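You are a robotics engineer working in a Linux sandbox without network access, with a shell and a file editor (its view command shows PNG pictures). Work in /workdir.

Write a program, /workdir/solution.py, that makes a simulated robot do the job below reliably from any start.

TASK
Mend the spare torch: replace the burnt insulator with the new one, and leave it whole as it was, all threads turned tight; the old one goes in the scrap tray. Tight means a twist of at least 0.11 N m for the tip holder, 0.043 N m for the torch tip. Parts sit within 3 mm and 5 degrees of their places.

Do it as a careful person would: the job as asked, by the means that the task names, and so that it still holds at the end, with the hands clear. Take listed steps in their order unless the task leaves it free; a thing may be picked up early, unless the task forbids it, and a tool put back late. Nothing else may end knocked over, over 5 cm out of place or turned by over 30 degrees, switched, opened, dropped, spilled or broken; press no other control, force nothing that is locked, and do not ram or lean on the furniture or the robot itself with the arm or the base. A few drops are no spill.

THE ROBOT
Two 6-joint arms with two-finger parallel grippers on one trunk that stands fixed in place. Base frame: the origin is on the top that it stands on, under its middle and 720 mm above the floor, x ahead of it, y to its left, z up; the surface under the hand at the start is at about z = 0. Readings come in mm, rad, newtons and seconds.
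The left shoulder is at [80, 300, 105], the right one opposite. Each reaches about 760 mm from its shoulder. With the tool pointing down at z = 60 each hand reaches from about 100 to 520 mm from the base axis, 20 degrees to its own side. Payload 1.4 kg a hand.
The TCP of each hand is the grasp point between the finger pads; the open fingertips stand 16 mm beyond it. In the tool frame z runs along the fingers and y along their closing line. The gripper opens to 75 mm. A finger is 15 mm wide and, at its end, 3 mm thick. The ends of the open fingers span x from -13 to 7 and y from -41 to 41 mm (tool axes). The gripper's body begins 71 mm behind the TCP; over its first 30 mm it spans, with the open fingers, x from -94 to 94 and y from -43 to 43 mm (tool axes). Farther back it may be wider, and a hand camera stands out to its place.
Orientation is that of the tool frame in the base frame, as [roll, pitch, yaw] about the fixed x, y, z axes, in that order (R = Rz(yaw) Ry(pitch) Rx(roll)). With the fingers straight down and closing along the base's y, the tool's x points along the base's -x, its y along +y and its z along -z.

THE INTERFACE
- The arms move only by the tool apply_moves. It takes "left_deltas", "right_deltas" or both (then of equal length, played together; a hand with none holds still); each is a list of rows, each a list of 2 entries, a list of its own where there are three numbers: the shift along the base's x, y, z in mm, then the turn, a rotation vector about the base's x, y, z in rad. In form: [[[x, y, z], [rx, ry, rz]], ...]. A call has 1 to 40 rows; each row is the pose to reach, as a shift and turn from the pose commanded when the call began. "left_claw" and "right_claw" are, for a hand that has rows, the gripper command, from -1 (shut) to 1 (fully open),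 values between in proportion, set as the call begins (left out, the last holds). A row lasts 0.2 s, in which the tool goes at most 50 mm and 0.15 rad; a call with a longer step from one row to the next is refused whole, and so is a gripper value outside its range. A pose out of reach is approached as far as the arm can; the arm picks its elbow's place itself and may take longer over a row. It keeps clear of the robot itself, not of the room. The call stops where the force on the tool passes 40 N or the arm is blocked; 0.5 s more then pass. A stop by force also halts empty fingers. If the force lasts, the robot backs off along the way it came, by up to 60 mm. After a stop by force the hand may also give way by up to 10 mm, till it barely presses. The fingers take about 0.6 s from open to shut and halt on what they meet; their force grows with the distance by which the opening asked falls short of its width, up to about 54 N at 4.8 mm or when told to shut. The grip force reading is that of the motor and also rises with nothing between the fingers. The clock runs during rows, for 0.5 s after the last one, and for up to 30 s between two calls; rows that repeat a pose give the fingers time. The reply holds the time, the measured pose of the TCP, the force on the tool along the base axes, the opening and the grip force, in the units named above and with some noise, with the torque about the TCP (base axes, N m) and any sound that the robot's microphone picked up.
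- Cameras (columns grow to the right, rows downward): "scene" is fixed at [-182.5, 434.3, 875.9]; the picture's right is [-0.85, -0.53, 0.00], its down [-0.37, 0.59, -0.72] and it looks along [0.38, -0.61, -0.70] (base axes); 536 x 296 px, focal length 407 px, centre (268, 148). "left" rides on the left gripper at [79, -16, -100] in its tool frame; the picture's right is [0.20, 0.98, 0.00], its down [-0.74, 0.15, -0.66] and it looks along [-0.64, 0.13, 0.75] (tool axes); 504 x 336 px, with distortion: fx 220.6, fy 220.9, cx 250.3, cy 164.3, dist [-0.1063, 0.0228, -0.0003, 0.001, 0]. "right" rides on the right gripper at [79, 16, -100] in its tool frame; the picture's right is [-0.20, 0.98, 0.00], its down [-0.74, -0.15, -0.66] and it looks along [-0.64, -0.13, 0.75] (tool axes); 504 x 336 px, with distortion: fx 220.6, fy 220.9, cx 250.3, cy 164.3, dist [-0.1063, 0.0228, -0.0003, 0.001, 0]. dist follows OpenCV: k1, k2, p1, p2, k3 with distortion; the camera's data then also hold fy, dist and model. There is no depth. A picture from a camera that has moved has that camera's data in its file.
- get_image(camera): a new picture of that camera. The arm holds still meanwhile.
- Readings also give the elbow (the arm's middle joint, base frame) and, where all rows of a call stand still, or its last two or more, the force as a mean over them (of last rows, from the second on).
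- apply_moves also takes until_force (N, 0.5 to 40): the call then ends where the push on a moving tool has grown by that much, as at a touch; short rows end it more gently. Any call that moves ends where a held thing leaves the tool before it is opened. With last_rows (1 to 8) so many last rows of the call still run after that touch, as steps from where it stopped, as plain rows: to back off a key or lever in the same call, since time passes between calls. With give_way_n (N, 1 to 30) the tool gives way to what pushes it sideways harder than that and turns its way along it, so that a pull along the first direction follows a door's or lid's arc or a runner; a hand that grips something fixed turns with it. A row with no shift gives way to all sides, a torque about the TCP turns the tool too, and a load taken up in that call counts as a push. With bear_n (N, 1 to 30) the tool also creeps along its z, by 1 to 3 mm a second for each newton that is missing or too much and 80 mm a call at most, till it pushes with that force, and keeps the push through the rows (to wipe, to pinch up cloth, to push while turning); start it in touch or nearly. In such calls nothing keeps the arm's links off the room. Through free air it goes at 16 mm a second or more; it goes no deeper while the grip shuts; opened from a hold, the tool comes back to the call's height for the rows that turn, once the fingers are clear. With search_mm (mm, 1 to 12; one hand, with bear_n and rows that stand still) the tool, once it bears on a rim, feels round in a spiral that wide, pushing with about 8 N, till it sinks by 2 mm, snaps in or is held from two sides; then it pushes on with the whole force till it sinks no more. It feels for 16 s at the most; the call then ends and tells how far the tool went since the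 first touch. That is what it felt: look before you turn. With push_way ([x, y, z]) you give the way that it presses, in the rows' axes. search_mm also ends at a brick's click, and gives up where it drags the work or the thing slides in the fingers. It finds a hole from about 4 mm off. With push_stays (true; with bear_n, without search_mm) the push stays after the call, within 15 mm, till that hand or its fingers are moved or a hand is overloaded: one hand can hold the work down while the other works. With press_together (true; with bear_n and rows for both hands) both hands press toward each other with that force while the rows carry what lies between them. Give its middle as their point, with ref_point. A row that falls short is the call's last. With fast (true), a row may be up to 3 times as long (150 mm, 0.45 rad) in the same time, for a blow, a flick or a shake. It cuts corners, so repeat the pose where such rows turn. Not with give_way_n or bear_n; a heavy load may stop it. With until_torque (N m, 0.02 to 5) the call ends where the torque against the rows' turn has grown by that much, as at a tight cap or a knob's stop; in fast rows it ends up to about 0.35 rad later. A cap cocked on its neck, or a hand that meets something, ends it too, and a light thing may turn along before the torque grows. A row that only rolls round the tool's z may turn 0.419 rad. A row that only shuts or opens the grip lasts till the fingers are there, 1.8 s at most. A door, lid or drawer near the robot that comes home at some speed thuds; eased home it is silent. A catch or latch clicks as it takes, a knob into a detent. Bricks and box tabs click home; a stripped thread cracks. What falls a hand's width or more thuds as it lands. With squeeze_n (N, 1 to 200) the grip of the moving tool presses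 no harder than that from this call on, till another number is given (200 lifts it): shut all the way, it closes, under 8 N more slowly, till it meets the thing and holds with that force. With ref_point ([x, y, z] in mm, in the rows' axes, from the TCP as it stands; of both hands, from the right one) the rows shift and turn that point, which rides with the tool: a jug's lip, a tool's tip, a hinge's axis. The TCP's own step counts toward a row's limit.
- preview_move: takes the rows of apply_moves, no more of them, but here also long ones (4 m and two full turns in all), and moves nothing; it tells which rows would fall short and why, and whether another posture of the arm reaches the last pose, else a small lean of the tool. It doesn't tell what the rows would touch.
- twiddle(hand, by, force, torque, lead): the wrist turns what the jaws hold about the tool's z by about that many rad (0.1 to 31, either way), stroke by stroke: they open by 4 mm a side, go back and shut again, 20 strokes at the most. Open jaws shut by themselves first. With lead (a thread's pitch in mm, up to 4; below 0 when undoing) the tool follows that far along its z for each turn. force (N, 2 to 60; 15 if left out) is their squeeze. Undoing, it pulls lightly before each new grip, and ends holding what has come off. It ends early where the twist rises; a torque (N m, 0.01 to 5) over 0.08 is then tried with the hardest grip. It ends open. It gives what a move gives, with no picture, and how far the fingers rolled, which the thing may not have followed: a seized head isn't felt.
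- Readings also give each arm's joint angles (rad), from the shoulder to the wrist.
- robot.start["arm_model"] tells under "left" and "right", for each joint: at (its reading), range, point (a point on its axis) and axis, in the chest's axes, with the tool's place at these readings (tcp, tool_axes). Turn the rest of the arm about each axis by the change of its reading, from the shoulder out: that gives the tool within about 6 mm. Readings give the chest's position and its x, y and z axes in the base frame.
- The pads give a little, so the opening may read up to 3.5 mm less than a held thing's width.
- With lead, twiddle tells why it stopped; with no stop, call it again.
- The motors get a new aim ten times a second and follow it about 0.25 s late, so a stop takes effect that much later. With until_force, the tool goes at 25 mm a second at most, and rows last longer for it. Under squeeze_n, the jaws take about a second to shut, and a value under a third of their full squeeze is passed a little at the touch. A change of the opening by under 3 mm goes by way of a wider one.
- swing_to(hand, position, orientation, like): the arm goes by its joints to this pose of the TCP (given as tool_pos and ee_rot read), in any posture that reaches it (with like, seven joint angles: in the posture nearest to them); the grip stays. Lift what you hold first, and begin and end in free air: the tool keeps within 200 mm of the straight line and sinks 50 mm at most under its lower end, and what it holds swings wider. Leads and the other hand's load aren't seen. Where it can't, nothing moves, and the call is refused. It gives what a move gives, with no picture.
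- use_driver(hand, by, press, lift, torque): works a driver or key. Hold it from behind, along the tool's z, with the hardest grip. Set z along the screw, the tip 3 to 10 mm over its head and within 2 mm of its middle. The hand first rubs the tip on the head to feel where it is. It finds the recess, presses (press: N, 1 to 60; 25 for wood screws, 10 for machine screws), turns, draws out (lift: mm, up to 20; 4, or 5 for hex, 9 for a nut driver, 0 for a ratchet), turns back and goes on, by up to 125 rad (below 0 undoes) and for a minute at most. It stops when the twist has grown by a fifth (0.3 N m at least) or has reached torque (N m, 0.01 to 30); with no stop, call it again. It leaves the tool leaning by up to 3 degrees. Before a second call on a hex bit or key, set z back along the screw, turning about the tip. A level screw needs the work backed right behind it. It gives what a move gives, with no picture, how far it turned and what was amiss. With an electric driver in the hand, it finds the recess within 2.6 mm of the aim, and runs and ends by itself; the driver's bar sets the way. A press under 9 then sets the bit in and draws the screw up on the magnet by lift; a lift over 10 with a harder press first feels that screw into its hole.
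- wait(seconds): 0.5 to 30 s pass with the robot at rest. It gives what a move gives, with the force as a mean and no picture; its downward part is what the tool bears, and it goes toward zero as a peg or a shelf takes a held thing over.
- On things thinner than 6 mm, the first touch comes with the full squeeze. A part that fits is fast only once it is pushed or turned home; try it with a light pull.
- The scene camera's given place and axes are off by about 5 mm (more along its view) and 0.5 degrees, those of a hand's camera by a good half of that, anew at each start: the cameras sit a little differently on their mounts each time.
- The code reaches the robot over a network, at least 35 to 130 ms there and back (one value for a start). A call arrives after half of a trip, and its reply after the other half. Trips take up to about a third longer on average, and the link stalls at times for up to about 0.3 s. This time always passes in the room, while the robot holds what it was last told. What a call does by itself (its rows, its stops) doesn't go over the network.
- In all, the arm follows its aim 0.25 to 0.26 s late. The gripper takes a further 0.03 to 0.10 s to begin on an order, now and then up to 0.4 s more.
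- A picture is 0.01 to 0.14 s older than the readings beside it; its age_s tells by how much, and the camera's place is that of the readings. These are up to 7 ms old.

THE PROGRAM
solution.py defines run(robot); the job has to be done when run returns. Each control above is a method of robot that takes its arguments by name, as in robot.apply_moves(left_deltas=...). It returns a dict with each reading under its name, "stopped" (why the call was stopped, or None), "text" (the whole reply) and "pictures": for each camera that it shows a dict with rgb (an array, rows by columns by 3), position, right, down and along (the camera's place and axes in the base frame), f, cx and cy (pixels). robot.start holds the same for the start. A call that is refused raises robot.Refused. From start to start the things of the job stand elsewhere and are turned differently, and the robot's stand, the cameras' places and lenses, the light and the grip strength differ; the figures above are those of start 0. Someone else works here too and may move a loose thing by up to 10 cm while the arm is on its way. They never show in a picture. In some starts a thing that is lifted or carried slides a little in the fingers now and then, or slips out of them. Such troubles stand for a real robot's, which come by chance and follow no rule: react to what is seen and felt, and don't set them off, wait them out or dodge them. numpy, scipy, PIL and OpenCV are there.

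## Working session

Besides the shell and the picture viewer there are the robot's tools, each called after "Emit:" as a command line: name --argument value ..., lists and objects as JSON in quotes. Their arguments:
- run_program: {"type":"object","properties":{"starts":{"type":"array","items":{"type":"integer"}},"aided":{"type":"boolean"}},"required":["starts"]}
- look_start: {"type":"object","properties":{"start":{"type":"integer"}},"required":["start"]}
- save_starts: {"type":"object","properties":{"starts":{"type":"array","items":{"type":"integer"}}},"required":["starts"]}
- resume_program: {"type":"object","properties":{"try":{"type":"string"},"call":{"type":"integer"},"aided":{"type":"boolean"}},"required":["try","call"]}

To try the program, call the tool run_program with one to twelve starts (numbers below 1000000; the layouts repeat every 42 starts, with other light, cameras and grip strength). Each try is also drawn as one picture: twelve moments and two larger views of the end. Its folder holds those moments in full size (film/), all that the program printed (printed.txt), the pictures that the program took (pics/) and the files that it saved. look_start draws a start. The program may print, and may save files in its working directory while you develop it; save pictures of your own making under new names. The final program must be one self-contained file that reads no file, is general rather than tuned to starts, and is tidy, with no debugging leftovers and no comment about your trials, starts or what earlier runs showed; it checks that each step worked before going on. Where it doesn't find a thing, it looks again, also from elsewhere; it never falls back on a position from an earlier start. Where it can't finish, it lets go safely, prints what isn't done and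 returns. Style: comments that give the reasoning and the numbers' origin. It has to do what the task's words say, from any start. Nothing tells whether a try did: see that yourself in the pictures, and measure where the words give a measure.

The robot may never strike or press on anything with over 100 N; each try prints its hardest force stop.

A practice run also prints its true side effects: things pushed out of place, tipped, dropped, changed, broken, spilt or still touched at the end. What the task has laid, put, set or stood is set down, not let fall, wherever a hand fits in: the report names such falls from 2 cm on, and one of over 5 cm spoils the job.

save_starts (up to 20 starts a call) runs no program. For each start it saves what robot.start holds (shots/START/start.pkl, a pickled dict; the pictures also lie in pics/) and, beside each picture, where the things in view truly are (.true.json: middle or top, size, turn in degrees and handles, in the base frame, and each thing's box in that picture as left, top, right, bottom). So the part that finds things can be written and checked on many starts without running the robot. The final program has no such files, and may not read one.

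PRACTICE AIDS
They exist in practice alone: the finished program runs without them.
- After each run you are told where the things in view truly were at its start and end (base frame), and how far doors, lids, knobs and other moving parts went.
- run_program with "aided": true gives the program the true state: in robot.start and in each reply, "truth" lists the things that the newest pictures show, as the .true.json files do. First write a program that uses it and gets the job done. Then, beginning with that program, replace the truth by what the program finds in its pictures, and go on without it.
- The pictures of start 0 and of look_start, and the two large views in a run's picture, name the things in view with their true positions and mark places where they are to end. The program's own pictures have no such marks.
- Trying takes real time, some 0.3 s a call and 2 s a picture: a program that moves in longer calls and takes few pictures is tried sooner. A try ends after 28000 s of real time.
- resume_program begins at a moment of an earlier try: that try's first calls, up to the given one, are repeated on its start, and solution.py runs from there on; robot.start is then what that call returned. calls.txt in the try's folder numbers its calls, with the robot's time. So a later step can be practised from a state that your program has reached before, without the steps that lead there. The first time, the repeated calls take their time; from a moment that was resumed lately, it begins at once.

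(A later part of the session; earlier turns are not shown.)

```bash
cd /workdir && wc -l src/*.py && cat src/a_head.py src/b_things.py
```

```text
   96 src/a_head.py
  118 src/b_things.py
  184 src/c_view.py
  259 src/d_hand.py
  129 src/e_bench.py
 1078 src/f_job.py
   75 src/z_dev.py
 1939 total
"""Mend the spare torch: swap its burnt insulator for the new one and put it together again.

From the stem up the torch is: insulator, gas diffuser, tip holder (the tip rides in it) and
nozzle.  The parts come off in turn and stand on the bench, the burnt insulator goes in the scrap
tray, and they go back on in reverse order.

The arm's readings are off by millimetres and degrees, so all fine work is guided by the hand
camera: outlines of known shapes are fitted to the picture's edges.  The torch's base plate is the
landmark that tells where the hand truly is.  The last millimetre is found by feel.

Lengths are in mm, angles in rad, forces in N.  A pose is a 4 x 4 matrix.
"""
from collections import namedtuple
from contextlib import suppress
from itertools import chain, islice, product

import cv2
import numpy as np
from numpy.linalg import inv, norm
from scipy.ndimage import map_coordinates, maximum_filter1d
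from scipy.spatial.transform import Rotation


class Trouble(Exception):
    """A step did not work."""


# ------------------------------------------------------------------------------------- geometry

UP = np.array([0.0, 0.0, 1.0])


def turn(vector):
    return Rotation.from_rotvec(vector).as_matrix()


def pose(position=(0, 0, 0), rotation=np.eye(3)):
    matrix = np.eye(4)
    matrix[:3, :3], matrix[:3, 3] = rotation, position
    return matrix


def spin(angle):
    """A turn about the z axis, as a pose."""
    return pose(rotation=turn(angle * UP))


def carry(frame, points):
    return points @ frame[:3, :3].T + frame[:3, 3]


def gap(start, end):
    """Shift and rotation vector, in the outer axes, that take one pose to the other."""
    rotation = Rotation.from_matrix(end[:3, :3] @ start[:3, :3].T)
    return np.r_[end[:3, 3] - start[:3, 3], rotation.as_rotvec()]


def nudged(start, step):
    return pose(start[:3, 3] + step[:3], turn(step[3:]) @ start[:3, :3])


def raised(start, height):
    return pose(height * UP) @ start


def pointing_down(yaw, lean=0.0):
    """Tool axes with the fingers down, leaning away from the camera's side."""
    return turn(yaw * UP) @ turn([0, -lean, 0]) @ np.diag([-1.0, 1.0, -1.0])


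def yaw_of(tool):
    return np.arctan2(-tool[0, 1], tool[1, 1])


def wrapped(angle):
    return (angle + np.pi) % (2 * np.pi) - np.pi


def grid(step, x, y=0, z=0):
    """Offsets on a grid that reaches so far to both sides along each axis."""
    axes = [step * np.arange(-int(half / step), int(half / step) + 1) for half in (x, y, z)]
    return np.stack(np.meshgrid(*axes), -1).reshape(-1, 3).astype(float)


def lathe(*profile, sides=40):
    """Corners of a turned body, from (radius, height) pairs."""
    angles = np.arange(sides) * 2 * np.pi / sides
    return np.vstack([np.c_[r * np.cos(angles), r * np.sin(angles), np.full(sides, z)]
                      for r, z in profile])


def box(half_x, half_y, bottom, top):
    return np.array([[i * half_x, j * half_y, z]
                     for z in (bottom, top) for i in (-1, 1) for j in (-1, 1)], float)


# --------------------------------------------------------------------------------------- things
# A shape is a list of convex pieces, (corners, key); later pieces hide earlier ones.  The key is
# a weighting of red, green and blue that rises from the piece to what lies round it.  All sizes
# were measured in pictures from the hand cameras.

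GREEN = (-0.65, 0, 1)         # blind to shadows on the blue bench
YELLOW = (-0.7, 0, 0.7)       # serves for grey as well
RED = (-0.7, 0.7, 0)
BRIGHT = (0, 0, -1)
WHITE = (-1, 0, 0.4)
DARK = (0.3, 0.4, 0.3)
FINGER = (-0.5, 0, 1)
ANY_EDGE = (0, 0, 0)          # metal mirrors its surroundings, so any step in colour counts
NO_EDGE = None                # the piece only hides others

PLATE = box(40.16, 60.17, 2.44, 6.19)
BOLTS = [lathe((6.15, 8.93)) + [28 * i, 48 * j, 0] for i in (-1, 1) for j in (-1, 1)]
CLAMP = box(25, 32, 6, 26)
COLLAR = lathe((16.5, 20), (16.5, 36), (14.5, 50))
TORCH_BASE = ([(PLATE, GREEN)] + [(bolt, BRIGHT) for bolt in BOLTS]
              + [(CLAMP, NO_EDGE), (COLLAR, NO_EDGE)])
STEM = lathe((10.8, 50), (10.8, 62), (6.8, 91), (3.9, 100))
STEM_TOP = 100.0
TRAY = [(box(55, 45, 0, 28), YELLOW)]
TRAY_FLOOR = 4.0
TRUNK = ((50, 44), (36, 100), (22, 400))        # radius and height of its steps
TRUNK_FOOT = [(lathe((50, 0), (50, 44)), YELLOW), (lathe((40, 44), (36, 100)), NO_EDGE)]
ARM_FOOT, IDLE_ARM = (62, 160), (100, 400)      # the robot keeps a hand out of these cylinders
PITCH = 1.25                                    # of the tip holder's thread
THREAD_START = 96.0                             # height of the holder's foot before it bites


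class Part:
    """A turned part of the torch.  Its frame has the origin in the middle of its foot.

    seat: height of the foot on the torch.  rims: heights of the edges on which it can catch when
    put on, each with the tilt that it has room for there.  pinch: height over the foot at which the
    finger pads take it; pinch_lying: the same for when it has fallen over.
    """

    def __init__(self, name, shape, seat, rims, pinch, pinch_lying, width, squeeze):
        self.name, self.shape, self.seat, self.rims = name, shape, seat, rims
        self.pinch, self.pinch_lying, self.width, self.squeeze = pinch, pinch_lying, width, squeeze
        self.corners = np.vstack([corners for corners, _ in shape])
        self.height = self.corners[:, 2].max()
        self.radius = norm(self.corners[:, :2], axis=1).max()
        self.place = None       # pose on the bench or the torch; None while held or lost


def ring(height, key):
    """The outside, and the rims of the bore at both ends."""
    return [(lathe((10.5, 0), (10.5, height)), key),
            (lathe((7.1, 0)), ANY_EDGE), (lathe((7.1, height)), ANY_EDGE)]


def torch_parts():
    """The parts from the top down, and the new insulator.

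    The fingertips end 6 mm beyond the pinch, so they stay 3.5 mm or more clear of what is below.
    The nozzle is taken low, since it has to rise 90 mm and the arm reaches only so high; 8 mm
    lower, its top would meet the palm.
    """
    nozzle = [(lathe((14.45, 0), (14.45, 67.2), (10.27, 88)), ANY_EDGE), (lathe((10.27, 88)), DARK)]
    holder = [(lathe((9.2, 0), (9.2, 22)), ANY_EDGE),
              (lathe((4.83, 22), (4.83, 39.9), (2.87, 46)), ANY_EDGE)]
    insulator = dict(seat=62, rims={91: 0.18}, pinch=9.5, pinch_lying=6, width=21, squeeze=25)
    return (Part('nozzle', nozzle, seat=50, rims={114: 0.16, 92: 0.1}, pinch=22, pinch_lying=50,
                 width=29, squeeze=45),
            Part('tip holder', holder, seat=92, rims={100: 0.18}, pinch=11, pinch_lying=16,
                 width=18.5, squeeze=45),
            Part('gas diffuser', ring(18, WHITE), **dict(insulator, seat=74, pinch=11, pinch_lying=9)),
            Part('burnt insulator', ring(12, ANY_EDGE), **insulator),
            Part('new insulator', ring(12, RED), **insulator))


def torch_tip():
    """The tip is never taken out of its holder, only tried for tightness."""
    return Part('torch tip', [(lathe((4.83, 0), (2.87, 24)), ANY_EDGE)], seat=114, rims={},
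                pinch=10, pinch_lying=None, width=9.7, squeeze=30)


PINCH_POINT = np.array([0.0, 0.0, 10.0])        # in the tool frame, 6 mm short of the fingertips
FULLY_OPEN = 75.0
HEEL = np.array([94.0, 0.0, -85.0])             # the corner of the camera that meets the bench first


def finger_piece(side, opening, *sections):
    """Part of a finger, from cross-sections (z, least x, greatest x, thickness) in tool axes."""
    return np.array([[x, side * (opening / 2 + 0.25 + y), z]
                     for z, *xs, thickness in sections for x in xs for y in (0, thickness)])


def gripper_shape(opening):
    tips = [finger_piece(side, opening, (16, -4.85, 6, 2.73), (-20, -37.4, 7.48, 8.12))
            for side in (-1, 1)]
    roots = [finger_piece(side, opening, (-7, -28, 9, 9), (-50, -90, 12, 47), (-66, -90, 12, 47))
             for side in (-1, 1)]
    rail = box(53, 60, -85, -65) - [41, 0, 0]
    return [(tip, FINGER) for tip in tips] + [(piece, NO_EDGE) for piece in roots + [rail]]


def gripper_points(opening):
    """Points on the underside of the hand, about 8 mm apart, to test for room."""
    def patch(x0, x1, y0, y1, z):
        return [(x, y, z) for x in np.linspace(x0, x1, int((x1 - x0) / 8) + 2)
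                for y in np.linspace(y0, y1, int((y1 - y0) / 8) + 2)]

    half, finger = opening / 2, []
    for z in np.linspace(16, -45, 10):
        back, front, thickness = (np.interp(-z, [-16, 20, 45], values)
                                  for values in ([-5, -37, -90], [6, 8, 12], [3, 8, 47]))
        finger += patch(back, front, half, half + thickness, z)
    body = patch(-94, 12, -half - 47, half + 47, -55)
    camera = patch(60, 94, -32, 32, -85) + patch(12, 60, -32, 32, -110)
    wrist = lathe(*((45, z) for z in range(-130, -250, -15)), sides=24)
    return np.vstack([finger, np.multiply(finger, [1, -1, 1]), body, camera, wrist])
```

```bash
cd /workdir && cat src/c_view.py
```

```text
# --------------------------------------------------------------------------------------- seeing

Fit = namedtuple('Fit', 'pose share count')     # share of the outline's points that met an edge
NO_FIT = Fit(None, 0.0, 0)


class View:
    """A picture from a hand camera, undistorted and colour-balanced on the blue bench top."""

    SIZE = (600, 400)                           # room for the picture once it is undistorted
    MIDDLE = np.array([300.0, 200.0])
    BENCH_COLOUR = np.array([95.0, 112.0, 130.0])

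    def __init__(self, picture, tool, mount, opening):
        self.tool, self.mount, self.opening, self.focus = tool, mount, opening, picture['f']
        self.drawn = []  #DEV
        self.anchored = False       # whether the torch's plate has told where the camera truly is
        lens = np.array([[self.focus, 0, picture['cx']],
                         [0, picture.get('fy', self.focus), picture['cy']], [0, 0, 1]])
        ideal = np.array([[self.focus, 0, self.MIDDLE[0]], [0, self.focus, self.MIDDLE[1]],
                          [0, 0, 1]])
        maps = cv2.initUndistortRectifyMap(lens, np.array(picture.get('dist', np.zeros(5)), float),
                                           None, ideal, self.SIZE, cv2.CV_32FC1)
        rgb = np.asarray(picture['rgb'], np.float32)
        rgb *= (self.BENCH_COLOUR / self.bench_colour(rgb)).astype(np.float32)
        self.image = cv2.remap(cv2.GaussianBlur(rgb, (0, 0), 0.6), *maps, cv2.INTER_CUBIC)
        self.valid = cv2.erode(cv2.remap(np.ones(rgb.shape[:2], np.uint8), *maps,
                                         cv2.INTER_NEAREST), np.ones((7, 7), np.uint8)) > 0
        red, green, blue = np.moveaxis(cv2.GaussianBlur(self.image, (0, 0), 0.8), 2, 0)
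        # The bench has blue = 1.37 red, in light and in shade; grey things have about 1.
        self.bench = (blue > 1.17 * red) & (blue > 1.05 * green) & (blue > 55)
        self.colours = {GREEN: (green > 1.2 * blue) & (green > red) & (green > 30),
                        YELLOW: (green > 1.8 * blue) & (green > 0.65 * red) & (red > 90),
                        RED: (red > 1.6 * green) & (red > 1.4 * blue) & (red > 70)}

    @staticmethod
    def bench_colour(rgb):
        """The bench is the bluest large thing in sight."""
        pixels = rgb[::4, ::4].reshape(-1, 3)
        pixels = pixels[pixels[:, 2] > 60]
        blueness = pixels[:, 2] / (pixels[:, 0] + 1)
        return np.median(pixels[blueness > 0.93 * np.percentile(blueness, 85)], 0)

    @property
    def camera(self):
        return self.tool @ self.mount

    def project(self, points):
        seen = carry(inv(self.camera), points)
        return self.MIDDLE + self.focus * seen[..., :2] / np.maximum(seen[..., 2:], 5)

    def on_level(self, pixels, height):
        """Where the rays through these pixels meet a level plane; nan if they never do."""
        rays = np.c_[(pixels - self.MIDDLE) / self.focus, np.ones(len(pixels))]
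        rays, origin = rays @ self.camera[:3, :3].T, self.camera[:3, 3]
        drop = np.where(rays[:, 2] < -0.1, rays[:, 2], np.nan)
        return origin + rays * ((height - origin[2]) / drop)[:, None]

    def sample(self, image, pixels):
        columns = np.clip(np.rint(pixels[..., 0]), 0, self.SIZE[0] - 1).astype(int)
        rows = np.clip(np.rint(pixels[..., 1]), 0, self.SIZE[1] - 1).astype(int)
        return image[rows, columns]

    def fingers(self, back_to=-np.inf):
        """The pieces of the gripper, as far back from the camera as to a plane of the tool's x."""
        return [carry(self.tool, np.maximum(corners, [back_to, -np.inf, -np.inf]))
                for corners, _ in gripper_shape(self.opening)]

    def open_sight(self, hidden):
        """Mask of the pixels that none of these convex bodies covers."""
        covered = np.zeros(self.valid.shape, np.uint8)
        for corners in hidden:
            hull = cv2.convexHull(np.rint(self.project(corners)).astype(np.int32))
            cv2.fillConvexPoly(covered, hull, 1)
        return self.valid & (cv2.dilate(covered, np.ones((3, 3), np.uint8)) == 0)

    def outline(self, shape, place):
        """Points along the shape's outline, with their outward normals in the picture and keys."""
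        hulls, found, eye = [], [], carry(inv(place), self.camera[:3, 3])
        # A flat piece shows from one side only: from below if it is at the foot, else from above.
        shape = [(corners, key) for corners, key in shape if np.ptp(corners[:, 2])
                 or (eye[2] > corners[0, 2]) == (corners[0, 2] > 0)]
        for corners, _ in shape:
            corners = carry(place, corners)
            pixels = self.project(corners)
            order = cv2.convexHull(pixels.astype(np.float32), returnPoints=False)[:, 0]
            sides = np.roll(pixels[order], -1, 0) - pixels[order]
            lengths = norm(sides, axis=1) + 1e-9
            hulls.append((corners[order], pixels[order], lengths,
                          sides[:, ::-1] * [1, -1] / lengths[:, None]))
        for index, ((_, key), (corners, _, lengths, normals)) in enumerate(zip(shape, hulls)):
            if key is NO_EDGE:
                continue
            ends = np.cumsum(lengths)
            along = np.arange(0, ends[-1] - 1e-6, max(1.5, ends[-1] / 400))
            side = np.searchsorted(ends, along, 'right')
            back = ((ends[side] - along) / lengths[side])[:, None]
            points = corners[side] * back + corners[(side + 1) % len(corners)] * (1 - back)
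            pixels, free = self.project(points), np.ones(len(points), bool)
            for _, rim, _, outward in hulls[index + 1:]:
                free &= (pixels @ outward.T - (rim * outward).sum(1)).max(1) > 1.5
            found.append((points[free], normals[side][free], np.tile(key, (free.sum(), 1))))
        return [np.vstack(column) for column in zip(*found)]

    @staticmethod
    def contrast(change, keys):
        """How much a change of colour, from inside to outside, is like the edge looked for."""
        unkeyed = np.hypot(0.5 * change.mean(-1), change[..., 2] - change[..., 0])
        return np.where(keys.any(-1), (change * keys).sum(-1), unkeyed)

    def search(self, shape, places, offsets, hidden):
        """Of these poses, each shifted by each offset, the one whose outline meets most edges."""
        sight, best = self.open_sight(hidden), (-np.inf, None)
        for place in places:
            points, normals, keys = (values[::2] for values in self.outline(shape, place))
            pixels = self.project(points + offsets[:, None])
            change = (self.sample(self.image, pixels + 2 * normals)
                      - self.sample(self.image, pixels - 2 * normals))
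            edges = np.clip(self.contrast(change, keys), -25, 25) * self.sample(sight, pixels)
            scores = edges.mean(1)
            if scores.max() > best[0]:
                best = scores.max(), pose(offsets[scores.argmax()]) @ place
        return best[1]

    def edges(self, pixels, normals, keys, reach):
        """Distance along each normal to the best edge within reach, and a weight for it."""
        steps = np.arange(-reach - 1.5, reach + 1.51, 0.5)
        x, y = np.moveaxis(pixels[:, None] + normals[:, None] * steps[:, None], 2, 0)
        profile = np.stack([map_coordinates(self.image[..., c], [y, x], order=1)
                            for c in range(3)], -1)
        slope, steps = self.contrast(profile[:, 4:] - profile[:, :-4], keys[:, None]), steps[2:-2]
        before, here, after = slope[:, :-2], slope[:, 1:-1], slope[:, 2:]
        peaks = np.where((here >= before) & (here > after) & (here > 6), here, 0)
        best = (np.sqrt(peaks) * np.exp(-0.5 * (steps[1:-1] / reach) ** 2)).argmax(1)
        before, here, after, peaks = (values[np.arange(len(best)), best]
                                      for values in (before, here, after, peaks))
        vertex = 0.25 * (before - after) / np.minimum(before - 2 * here + after, -1e-6)
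        return steps[1:-1][best] + np.clip(vertex, -0.5, 0.5), np.minimum(peaks / 20, 1)

    def fit(self, shape, place, frame, spread, hidden, reaches=(4, 3, 2, 1.5, 1.5)):
        """Move a shape onto the picture's edges.

        It may shift along and turn about the axes of frame; spread holds the six standard
        deviations with which it is expected to.  reaches: how far (px) each round looks for edges.
        """
        sight, spread, state = self.open_sight(hidden), np.array(spread, float), np.zeros(6)
        to_camera, fitted = inv(self.camera), place
        for reach in reaches:
            points, normals, keys = self.outline(shape, fitted)
            visible = self.sample(sight, self.project(points))
            if visible.sum() < 12:
                return Fit(place, 0.0, 0)
            points, normals, keys = points[visible], normals[visible], keys[visible]
            miss, weights = self.edges(self.project(points), normals, keys, reach)
            seen = carry(to_camera, points)
            pull = np.c_[normals, -(normals * seen[:, :2]).sum(1) / seen[:, 2]]
            pull = self.focus / seen[:, 2:] * pull @ (to_camera @ frame)[:3, :3]
            slopes = np.c_[pull, np.cross(carry(inv(frame), points), pull)] * spread
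            step = np.zeros(6)
            for _ in range(4):
                # Cauchy weights: edges that belong to something else count for little.
                robust = weights / (1 + ((miss - slopes @ step) / (0.3 * reach)) ** 2)
                weighted = slopes.T * robust / (0.5 * reach) ** 2
                step = np.linalg.solve(weighted @ slopes + np.eye(6), weighted @ miss - state)
            state += step
            shift, rotation = np.split(state * spread, 2)
            fitted = frame @ pose(shift, turn(rotation)) @ inv(frame) @ place
        met = (weights > 0.35) & (np.abs(miss - slopes @ step) < 0.9)
        self.drawn.append((self.project(points), met))  #DEV
        return Fit(fitted, met.mean(), len(met))

    def patches(self, mask, height, least, most):
        """Middles of the patches of a mask that cover so many mm2 of the plane at a height."""
        mask = cv2.morphologyEx(mask.astype(np.uint8), cv2.MORPH_CLOSE, np.ones((3, 3), np.uint8))
        found = []
        for contour in cv2.findContours(mask, cv2.RETR_EXTERNAL, cv2.CHAIN_APPROX_SIMPLE)[0]:
            rim = self.on_level(cv2.convexHull(contour)[:, 0].astype(float), height)
            if len(rim) > 2 and (norm(rim, axis=1) < 800).all():
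                moments = cv2.moments(rim[:, :2].astype(np.float32))
                if least < moments['m00'] < most:
                    found.append(np.array([moments['m10'], moments['m01'], 0]) / moments['m00'])
        return found
```

```bash
cd /workdir && cat src/d_hand.py
```

```text
# --------------------------------------------------------------------------------------- moving

NEARBY = 300.0      # from within this distance the camera tells more than the arm's readings do


class Chain:
    """Kinematics of one arm, as its motors read it."""

    SCALE = np.array([1, 1, 1, 200, 200, 200.0])        # a turn counts like a 200 mm lever

    def __init__(self, start, side):
        model, chest = start['arm_model'][side], np.array(start['chest position'])
        self.used = [i for i, axis in enumerate(model['axis']) if np.any(axis)]
        self.at = np.array(model['at'])[self.used]
        self.low, self.high = np.array(model['range'])[self.used].T
        self.points = np.array(model['point'])[self.used] + chest
        self.axes = np.array(model['axis'])[self.used]
        self.axes /= norm(self.axes, axis=1)[:, None]
        self.tool = pose(model['tcp'] + chest,
                         Rotation.from_matrix(np.transpose(model['tool_axes'])).as_matrix())

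    def linkage(self, joints):
        """The tool's pose and its Jacobian."""
        link, points, axes = np.eye(4), [], []
        for rotation, point, axis in zip(turn(self.axes * (joints - self.at)[:, None]),
                                         self.points, self.axes):
            points.append(carry(link, point))
            axes.append(link[:3, :3] @ axis)
            link = link @ pose(point - rotation @ point, rotation)
        tool = link @ self.tool
        return tool, np.c_[np.cross(axes, tool[:3, 3] - points), axes].T

    def forward(self, joints):
        return self.linkage(joints)[0]

    def inverse(self, target, joints):
        """Joint angles for a pose, found from these on; None if there are none."""
        for _ in range(25):
            tool, slopes = self.linkage(joints)
            error, slopes = gap(tool, target) * self.SCALE, slopes * self.SCALE[:, None]
            if np.abs(error).max() < 0.01:
                return joints
            step = np.linalg.solve(slopes.T @ slopes + np.eye(6), slopes.T @ error)
            joints = joints + step * min(1, 0.5 / np.abs(step).max())
        return None


class Hand:
    """One arm with its gripper and camera.  Its poses are true ones, as far as they are known."""

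    # Expected errors of the readings: six joint offsets, then shift and turn of the arm's foot.
    # The foot's are wide, since the torch's first sighting defines the frame that is worked in.
    ERROR_SPREAD = np.array([.02, .015, .015, .04, .04, .06, 20, 20, 4, .012, .012, .06])
    PLAY = np.array([0.8, 0.8, 0.6, 0.004, 0.004, 0.004])       # what the gears' backlash adds
    STIFFNESS = np.array([80, 80, 80, 10, 10, 10.0])            # N m/rad; 0.7 N/mm at the tool

    def __init__(self, robot, side):
        self.robot, self.side, self.chain = robot, side, Chain(robot.start, side)
        self.shoulder = self.chain.points[0] * [1, 1, 0]
        self.inward = -np.sign(self.shoulder[1])
        self.read(robot.start)
        self.command = self.joints.copy()
        self.friction = np.ones(6)      # as a multiple of the usual
        self.errors, self.remainder, self.sightings = np.zeros(12), np.zeros(6), {}
        self.nearest_sighting = np.inf
        picture = robot.start['pictures'][side]
        axes = Rotation.from_matrix(np.c_[picture['right'], picture['down'], picture['along']])
        self.mount = inv(self.chain.forward(self.joints)) @ pose(picture['position'],
                                                                 axes.as_matrix())
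        self.part = None
        self.hold = self.first_hold = None      # the part's pose in the tool: now, and as gripped
        self.ajar = FULLY_OPEN                  # the opening last asked for
        self.awake = False

    def read(self, reply):
        def value(name):
            return np.array(reply[f'{self.side}_{name}'], float)

        # The tool's pose is given more finely than the joint angles, so they are refined from it.
        tool = pose(value('tool_pos'), Rotation.from_euler('xyz', value('ee_rot')).as_matrix())
        rough = value('joint angles')[self.chain.used]
        fine = self.chain.inverse(tool, rough)
        self.joints = rough if fine is None else fine
        self.opening, self.reply = float(value('opening')), reply

    # Where the hand truly is.

    def foot(self):
        rotation = turn(self.errors[9:])
        return pose(self.errors[6:9] + self.shoulder - rotation @ self.shoulder, rotation)

    def pose_at(self, joints):
        return nudged(self.foot() @ self.chain.forward(joints + self.errors[:6]), self.remainder)

    @property
    def pose(self):
        return self.pose_at(self.joints)

    def sighted(self, true_pose, distance):
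        """Learn from a pose that the camera measured: fit the arm's errors to all such poses.

        From farther than 230 mm, the camera's own error outgrows the arm's play.
        """
        spread = self.PLAY * max(distance / 230, 1) ** 2
        self.sightings[tuple(np.round(self.joints / 0.25))] = self.joints, true_pose, spread
        self.nearest_sighting = min(self.nearest_sighting, distance)
        self.remainder = np.zeros(6)
        for _ in range(2):
            rows, misses = [np.diag(1 / self.ERROR_SPREAD)], [-self.errors / self.ERROR_SPREAD]
            foot = self.foot()
            for joints, seen, spread in self.sightings.values():
                tool, slopes = self.chain.linkage(joints + self.errors[:6])
                tool = foot @ tool
                by_foot = np.eye(6)
                by_foot[:3, 3:] = np.cross(np.eye(3), tool[:3, 3] - self.shoulder).T
                rows.append(np.c_[np.kron(np.eye(2), foot[:3, :3]) @ slopes, by_foot]
                            / spread[:, None])
                misses.append(gap(tool, seen) / spread)
            self.errors = self.errors + np.linalg.lstsq(np.vstack(rows), np.concatenate(misses),
                                                        rcond=None)[0]
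        if distance < NEARBY:
            self.remainder = gap(self.pose, true_pose)

    def look(self):
        picture = self.robot.get_image(camera=self.side)['pictures'][self.side]
        return View(picture, self.pose, self.mount, self.opening)

    # What it can reach.

    def bearing(self, point):
        return np.arctan2(point[1] - self.shoulder[1], point[0] - self.shoulder[0])

    def joints_for(self, target, margin=0.03):
        """Joint angles that put the tool at a pose, or None if that is out of reach."""
        target = inv(self.foot()) @ nudged(target, -self.remainder)
        bearing, outward = self.bearing(target[:3, 3]), target[:2, 3] - self.shoulder[:2]
        nearest = np.clip(-self.shoulder[:2] @ outward / (outward @ outward), 0, 1)
        if norm(self.shoulder[:2] + nearest * outward) < 75:    # the forearm would meet the trunk
            return None
        guess = np.array([self.inward * bearing, 0.4, 1.3, 1.2, np.pi / 2,     # the arms are mirrored
                          self.inward * wrapped(bearing - yaw_of(target))])
        joints = self.chain.inverse(target, guess)
        if joints is None:
            return None
        joints = joints - self.errors[:6]
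        inside = (joints > self.chain.low + margin) & (joints < self.chain.high - margin)
        return joints if inside.all() else None

    def joints_near(self, target):
        """As joints_for, but the fingers may lean outward, which lets the arm reach higher."""
        outward = turn(self.bearing(target[:3, 3]) * UP)[:, 0]
        for lean in np.arange(0, 0.9, 0.04):
            joints = self.joints_for(nudged(target, np.r_[0, 0, 0, lean * np.cross(outward, UP)]))
            if joints is not None:
                return joints
        raise Trouble(f'the {self.side} hand cannot reach {target[:3, 3].round()}')

    def line(self, start, end, stride=8.0):
        """Joint angles along a straight line, leaving out its start."""
        step = gap(start, end)
        count = int(max(norm(step[:3]) / stride, norm(step[3:]) / 0.08)) + 1
        return [self.joints_near(nudged(start, step * (i + 1) / count)) for i in range(count)]

    # Moves.

    def rows(self, commands):
        start = self.chain.forward(self.command)
        steps = [gap(start, self.chain.forward(joints)) for joints in commands]
        return {f'{self.side}_deltas': [[step[:3].tolist(), step[3:].tolist()] for step in steps]}

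    def send(self, commands, **options):
        """Command these joint angles in turn.  Returns why the robot stopped early, or None."""
        fine, last = [], self.command
        for joints in commands:
            step = gap(self.chain.forward(last), self.chain.forward(joints))
            count = int(max(norm(step[:3]) / 40, norm(step[3:]) / 0.13)) + 1    # a row's limits
            fine += [last + (joints - last) * (i + 1) / count for i in range(count)]
            last = joints
        for first in range(0, len(fine), 40):
            batch = fine[first:first + 40]
            try:
                self.read(self.robot.apply_moves(**self.rows(batch), **options))
            except self.robot.Refused as refusal:
                raise Trouble(f'a move was refused ({refusal})') from refusal
            short = 'out of reach' if 'out of reach' in self.reply['text'] else None
            if short or self.reply['stopped']:
                note('  STOPPED', extra(self.reply))  #DEV
                self.command = self.joints.copy()       # the robot has taken up where it stands
                return short or self.reply['stopped']
            self.command = batch[-1]
        return None

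    def lag(self, joints):
        """How far friction keeps each joint behind its command; the shoulder's grows with its load."""
        shoulder = max(0.014 + 0.015 * joints[1], 0.007)
        return self.friction * [0.0052, shoulder, 0.0155, 0.0117, 0.0095, 0.008]

    def follow(self, path, free=True, **options):
        """Take the joints along a path, commanding each one ahead by what its friction holds back.

        The wrist needs three rows of rest to arrive.  After a free move, where nothing but friction
        holds the joints back, the place they got to tells a little about it and about their sag.
        """
        commands, way, anchor = [], np.zeros(6), self.joints
        for joints in path:
            moved = np.abs(joints - anchor) > 0.0015
            way, anchor = np.where(moved, np.sign(joints - anchor), way), np.where(moved, joints,
                                                                                   anchor)
            commands.append(np.clip(joints + way * self.lag(joints), self.chain.low + 0.005,
                                    self.chain.high - 0.005))
        stopped = self.send(commands + commands[-1:] * 3, **options)
        if stopped and not ('until_torque' in options and 'torque' in stopped):
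            raise Trouble(f'the {self.side} hand was stopped ({stopped})')
        if free and not self.touches():
            short = np.clip(path[-1] - self.joints, -0.01, 0.01) * np.abs(way)
            self.command = self.command - 0.15 * short
            self.friction += 0.03 * way * short / self.lag(self.joints)
        return stopped

    def go(self, target, within=1.5, tries=3):
        """Go straight to a pose through free air, correcting until the readings say it is there."""
        for _ in range(tries):
            error = gap(self.pose, target)
            if norm(error[:3]) < within and norm(error[3:]) < 0.01 * within + 0.004:
                break
            self.follow(self.line(self.pose, target))
            print('      go', error.round(1)[:3], '->', (gap(self.pose, target) * [1, 1, 1, 57, 57, 57]).round(1), 'touch' * self.touches())  #DEV
            if self.touches():
                break

    def press(self, force):
        """Bear down so much harder.

        Each joint is commanded ahead by its own share of the load.  Just aiming deeper would tilt
        the wrist, and with it the part.
        """
        ahead = -force * self.chain.linkage(self.joints)[1][2] / 1000 / self.STIFFNESS
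        self.send([self.command + ahead * min(i / 6, 1) for i in range(1, 10)])

    def relax(self):
        """Command the pose that the arm has, so that it presses on nothing."""
        self.send([self.joints.copy()])

    def touches(self):
        """Whether the hand rests on something; in free air it reads 2 N at most."""
        return self.reply[f'{self.side}_contact_force'][2] > 3.5

    def grips(self, part):
        """Whether the fingers stand as wide as a part; the pads give by up to 3.5 mm."""
        return -4 < self.opening - part.width < 2

    def open_to(self, opening):
        self.ajar = opening
        self.send([self.command] * 2, **{f'{self.side}_claw': 2 * opening / FULLY_OPEN - 1})

    def shut(self, squeeze):
        self.send([self.command] * 5, squeeze_n=squeeze, **{f'{self.side}_claw': -1})
```

```bash
cd /workdir && cat src/e_bench.py src/z_dev.py
```

```text
# ------------------------------------------------------------------------------------ the bench

class Bench:
    """What is known of the things on the bench and of the room between them."""

    CELL, CORNER, CELLS = 3.0, np.array([-120.0, -600.0]), (240, 380)
    LEVELS = (8, 16, 24, 32, 42, 54, 68, 84, 100, 120, 140, 165, 190, 215)

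    def __init__(self, parts, shoulders):
        self.parts, self.shoulders, self.torch, self.tray = parts, shoulders, None, None
        self.trunk = pose()     # till it is seen: the first sight of the torch may be 20 mm off
        self.cells = self.CORNER + self.CELL * np.moveaxis(np.indices(self.CELLS), 0, 2)
        # Until seen, all is taken to be tall.  But nothing tall stands within 170 mm of a shoulder,
        # where the cameras do not see, and the leaflet leans back by 1 in 2.
        outward = np.min([self.distance(shoulder) for shoulder in shoulders], 0)
        self.heights = np.clip(30 + 2 * (outward - 170), 30, 400).astype(np.float32)

    def distance(self, point):
        return norm(self.cells - point[:2], axis=2)

    def seat(self, height):
        return pose(self.torch[:3, 3] + height * UP)

    def on_torch(self, place):
        return place is not None and norm(place[:2, 3] - self.torch[:2, 3]) < 5

    def loose(self):
        return [part for part in self.parts if part.place is not None and not self.on_torch(part.place)]

    def bodies(self, but=None):
        """Corners of the stem and of the parts that stand or lie about."""
        return [carry(self.torch, STEM)] + [carry(part.place, part.corners) for part in self.parts
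                                            if part.place is not None and part is not but]

    def floor(self, point):
        """Height of what a part would rest on at a point."""
        for place, corners, height in ((self.torch, CLAMP, CLAMP[-1, 2]),
                                       (self.torch, PLATE, PLATE[-1, 2]),
                                       (self.tray, TRAY[0][0], TRAY_FLOOR)):
            if place is not None and (np.abs(carry(inv(place), point)) < corners[-1])[:2].all():
                return height
        return 0.0

    def carve(self, view):
        """A ray that ends on bare bench shows that all it passes over is lower than the ray."""
        bare = cv2.morphologyEx((view.bench & view.valid).astype(np.uint8), cv2.MORPH_OPEN,
                                np.ones((3, 3), np.uint8))
        lens = np.array([[view.focus, 0, view.MIDDLE[0]], [0, view.focus, view.MIDDLE[1]], [0, 0, 1]])
        to_camera = inv(view.camera)[:3]
        depth = self.cells @ to_camera[2, :2] + to_camera[2, 3]
        for level in self.LEVELS:
            plane = np.c_[to_camera[:, [1, 0]] * self.CELL, to_camera @ [*self.CORNER, level, 1]]
            passed = cv2.warpPerspective(bare, lens @ plane, self.CELLS[::-1],
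                                         flags=cv2.WARP_INVERSE_MAP | cv2.INTER_NEAREST) > 0
            passed &= depth + level * to_camera[2, 2] > 20
            self.heights[passed] = np.minimum(self.heights[passed],
                                              level if level > self.LEVELS[0] else 0)

    def footprint(self, corners):
        cells = np.rint((corners[:, :2] - self.CORNER) / self.CELL).astype(np.int32)
        return cv2.fillConvexPoly(np.zeros(self.CELLS, np.uint8),
                                  cv2.convexHull(cells[:, ::-1].copy()), 1) > 0

    def forget(self, corners):
        """A known thing stands, or stood, here: the carved relief need not show it."""
        outline = self.footprint(corners).astype(np.uint8)
        self.heights[cv2.dilate(outline, disc(12 / self.CELL)) > 0] = 0

    def was_bare(self, point):
        return self.heights.flat[self.distance(point).argmin()] < 20

    def block(self, point):
        """Something unknown stands here."""
        self.heights[self.distance(point) < 40] = 60

    def relief(self, hand, without=()):
        """Heights of all that is in a hand's way: the carved relief with the known things drawn in."""
        heights = self.heights.copy()
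        for row, before in zip(heights[1:], heights):       # going ahead, the leaflet's slope again
            np.minimum(row, np.maximum(maximum_filter1d(before, 3) + 2 * self.CELL, 30), out=row)
        # The torch hides the bench close behind it from most places, but nothing tall is there.
        # The same goes for the robot's trunk.
        near = (self.distance(self.torch[:3, 3]) < 85) | (self.distance(self.trunk[:3, 3]) < 80)
        heights[near] = np.minimum(heights[near], 28)
        robot = [lathe((radius + 6, top)) for radius, top in TRUNK]
        robot += [lathe(ARM_FOOT if shoulder is hand.shoulder else IDLE_ARM) + shoulder
                  for shoulder in self.shoulders]
        things = [carry(self.trunk, corners) for corners in robot]
        # The plate is left out: a fingertip that lands on it is only 3 mm too high.
        things += [carry(self.torch, corners) for corners in (*BOLTS, CLAMP, COLLAR)]
        if 'stem' not in without:
            things += [carry(self.torch, lathe((radius, top))) for radius, top in
                       ((10.8, 62), (6.8, 91), (3.9, STEM_TOP))]
        things += [carry(part.place, part.corners) for part in self.parts
                   if part.place is not None and part not in without]
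        if self.tray is not None:
            heights[self.footprint(carry(self.tray, TRAY[0][0]))] = 28
            heights[self.footprint(carry(self.tray, box(48, 38, 0, 0)))] = 0
        for corners in things:
            inside = self.footprint(corners)
            heights[inside] = np.maximum(heights[inside], corners[:, 2].max())
        return heights


def disc(radius):
    size = 2 * int(round(radius)) + 1
    return cv2.getStructuringElement(cv2.MORPH_ELLIPSE, (size, size))


class Room:
    """Tells how far a cloud of points stays from a relief."""

    MARGINS = (3, 6, 9, 15)

    def __init__(self, relief):
        self.grown = [cv2.dilate(np.where(relief > 0, relief + margin, -np.inf).astype(np.float32),
                                 disc(margin / Bench.CELL)) for margin in self.MARGINS]

    def clearance(self, points):
        cells = np.rint((points[:, :2] - Bench.CORNER) / Bench.CELL).astype(int)
        rows, columns = np.clip(cells, 0, np.subtract(Bench.CELLS, 1)).T
        kept = 0
        for margin, heights in zip(self.MARGINS, self.grown):
            if (points[:, 2] < heights[rows, columns]).any():
                break
            kept = margin
        return kept




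# ---- development harness
import pickle, traceback, os, json, copy, time
np.set_printoptions(linewidth=200, precision=2, suppress=True)
DEV = None
_print = print
def print(*a, **k):
    if DEV is not None and getattr(DEV, '_r', None):
        with open('notes.txt', 'a') as f: _print(*a, file=f)
        if not str(a[0]).startswith(('Trouble', 'Not done', 'The torch', 'Traceback')) and 'heard: thud' not in str(a) and 'SLID' not in str(a): return
    _print(*a, **k)
def note(*a):
    print(f'[{len(DEV.log):4d}]', *[f'{x:.2f}' if isinstance(x, (float, np.floating)) else (np.array(x) if isinstance(x, tuple) else x) for x in a], flush=True)
def extra(r):
    return [l for l in r['text'].split('\n') if not l.startswith(('left_', 'right_', 'chest', 'clock', 'truth')) and 'allow a turn' not in l]
def pack(r):
    r = dict(r)
    if r.get('pictures'):
        r['pictures'] = {k: {**p, 'rgb': cv2.imencode('.png', np.asarray(p['rgb']))[1]} for k, p in r['pictures'].items()}
    return r
def unpack(r):
    r = dict(r)
    if r.get('pictures'):
        r['pictures'] = {k: {**p, 'rgb': cv2.imdecode(p['rgb'], 1)} for k, p in r['pictures'].items()}
    return r
class EndOfLog(BaseException): pass
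def checkpoint(job, index, name):
    note('STEP', index, name, 'cpu', time.process_time())
    parts = list(job.bench.parts)
    hands = [{k: (parts.index(v) if isinstance(v, Part) else v) for k, v in h.__dict__.items() if k not in ('robot', 'chain', 'reply')} for h in job.hands]
    DEV.states[index] = copy.deepcopy(dict(call=len(DEV.log), hands=hands, hand=job.hands.index(job.hand), parts=[{k: getattr(p, k) for k in ('place',)} for p in parts],
        bench={k: v for k, v in job.bench.__dict__.items() if k not in ('parts', 'cells')}))
def resume(job):
    if DEV.step is None: return 0
    s = copy.deepcopy(DEV.states[DEV.step])
    for h, d in zip(job.hands, s['hands']):
        h.__dict__.update(d); h.__dict__.pop('lag', 0); h.part = None if h.part is None else job.bench.parts[h.part]
    job.hand = job.hands[s['hand']]
    for p, d in zip(job.bench.parts, s['parts']): p.__dict__.update(d)
    job.bench.__dict__.update(s['bench'])
    return DEV.step
class Dev:
    """replay = (folder, step, calls): state from that step's checkpoint, logged replies up to that call, then the robot"""
    def __init__(s, robot, replay=None):
        s._r = robot; s.log = []; s.old = []; s.states = {}; s.step = None
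        s.Refused = robot.Refused if robot else type('Refused', (Exception,), {})
        if replay:
            start, old, s.states = pickle.load(open(f'/workdir/{replay[0]}/log.pkl', 'rb'))
            s.step = replay[1]; first = s.states[s.step]['call']
            s.start, s.old, s.log = unpack(start), old[:max(replay[2], first)], old[:first]
        else: s.start = robot.start
    def __getattr__(s, n):
        def g(**k):
            if len(s.log) < len(s.old):
                name, _, r = s.old[len(s.log)]
                if name != n: raise EndOfLog(f'replay differs at {len(s.log)}: {name} / {n}')
                r = unpack(r)
            elif s._r is None: raise EndOfLog('end of log')
            else: r = getattr(s._r, n)(**k)
            s.log.append((n, k, pack(r)))
            if n == 'get_image' and r.get('truth'):
                print('         truth', '; '.join(f"{t['name']} {t['centre']}" + (f" tilt {t['tilt']}" if t.get('tilt') else '') for t in r['truth'] if 'centre' in t and t['name'] not in ('leaflet',)))
            if 'heard' in r.get('text', ''): print(f'[{len(s.log):4d}]', [l for l in extra(r) if 'heard' in l])
            return r
        return g
_run = run
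def run(robot, replay=None):
    global DEV
    DEV = Dev(robot, replay or REPLAY)
    try: _run(DEV)
    except EndOfLog as e: print(e)
    except Exception: print(traceback.format_exc())
    finally:
        if robot: pickle.dump((pack(DEV.start), DEV.log, DEV.states), open('log.pkl', 'wb'))
```

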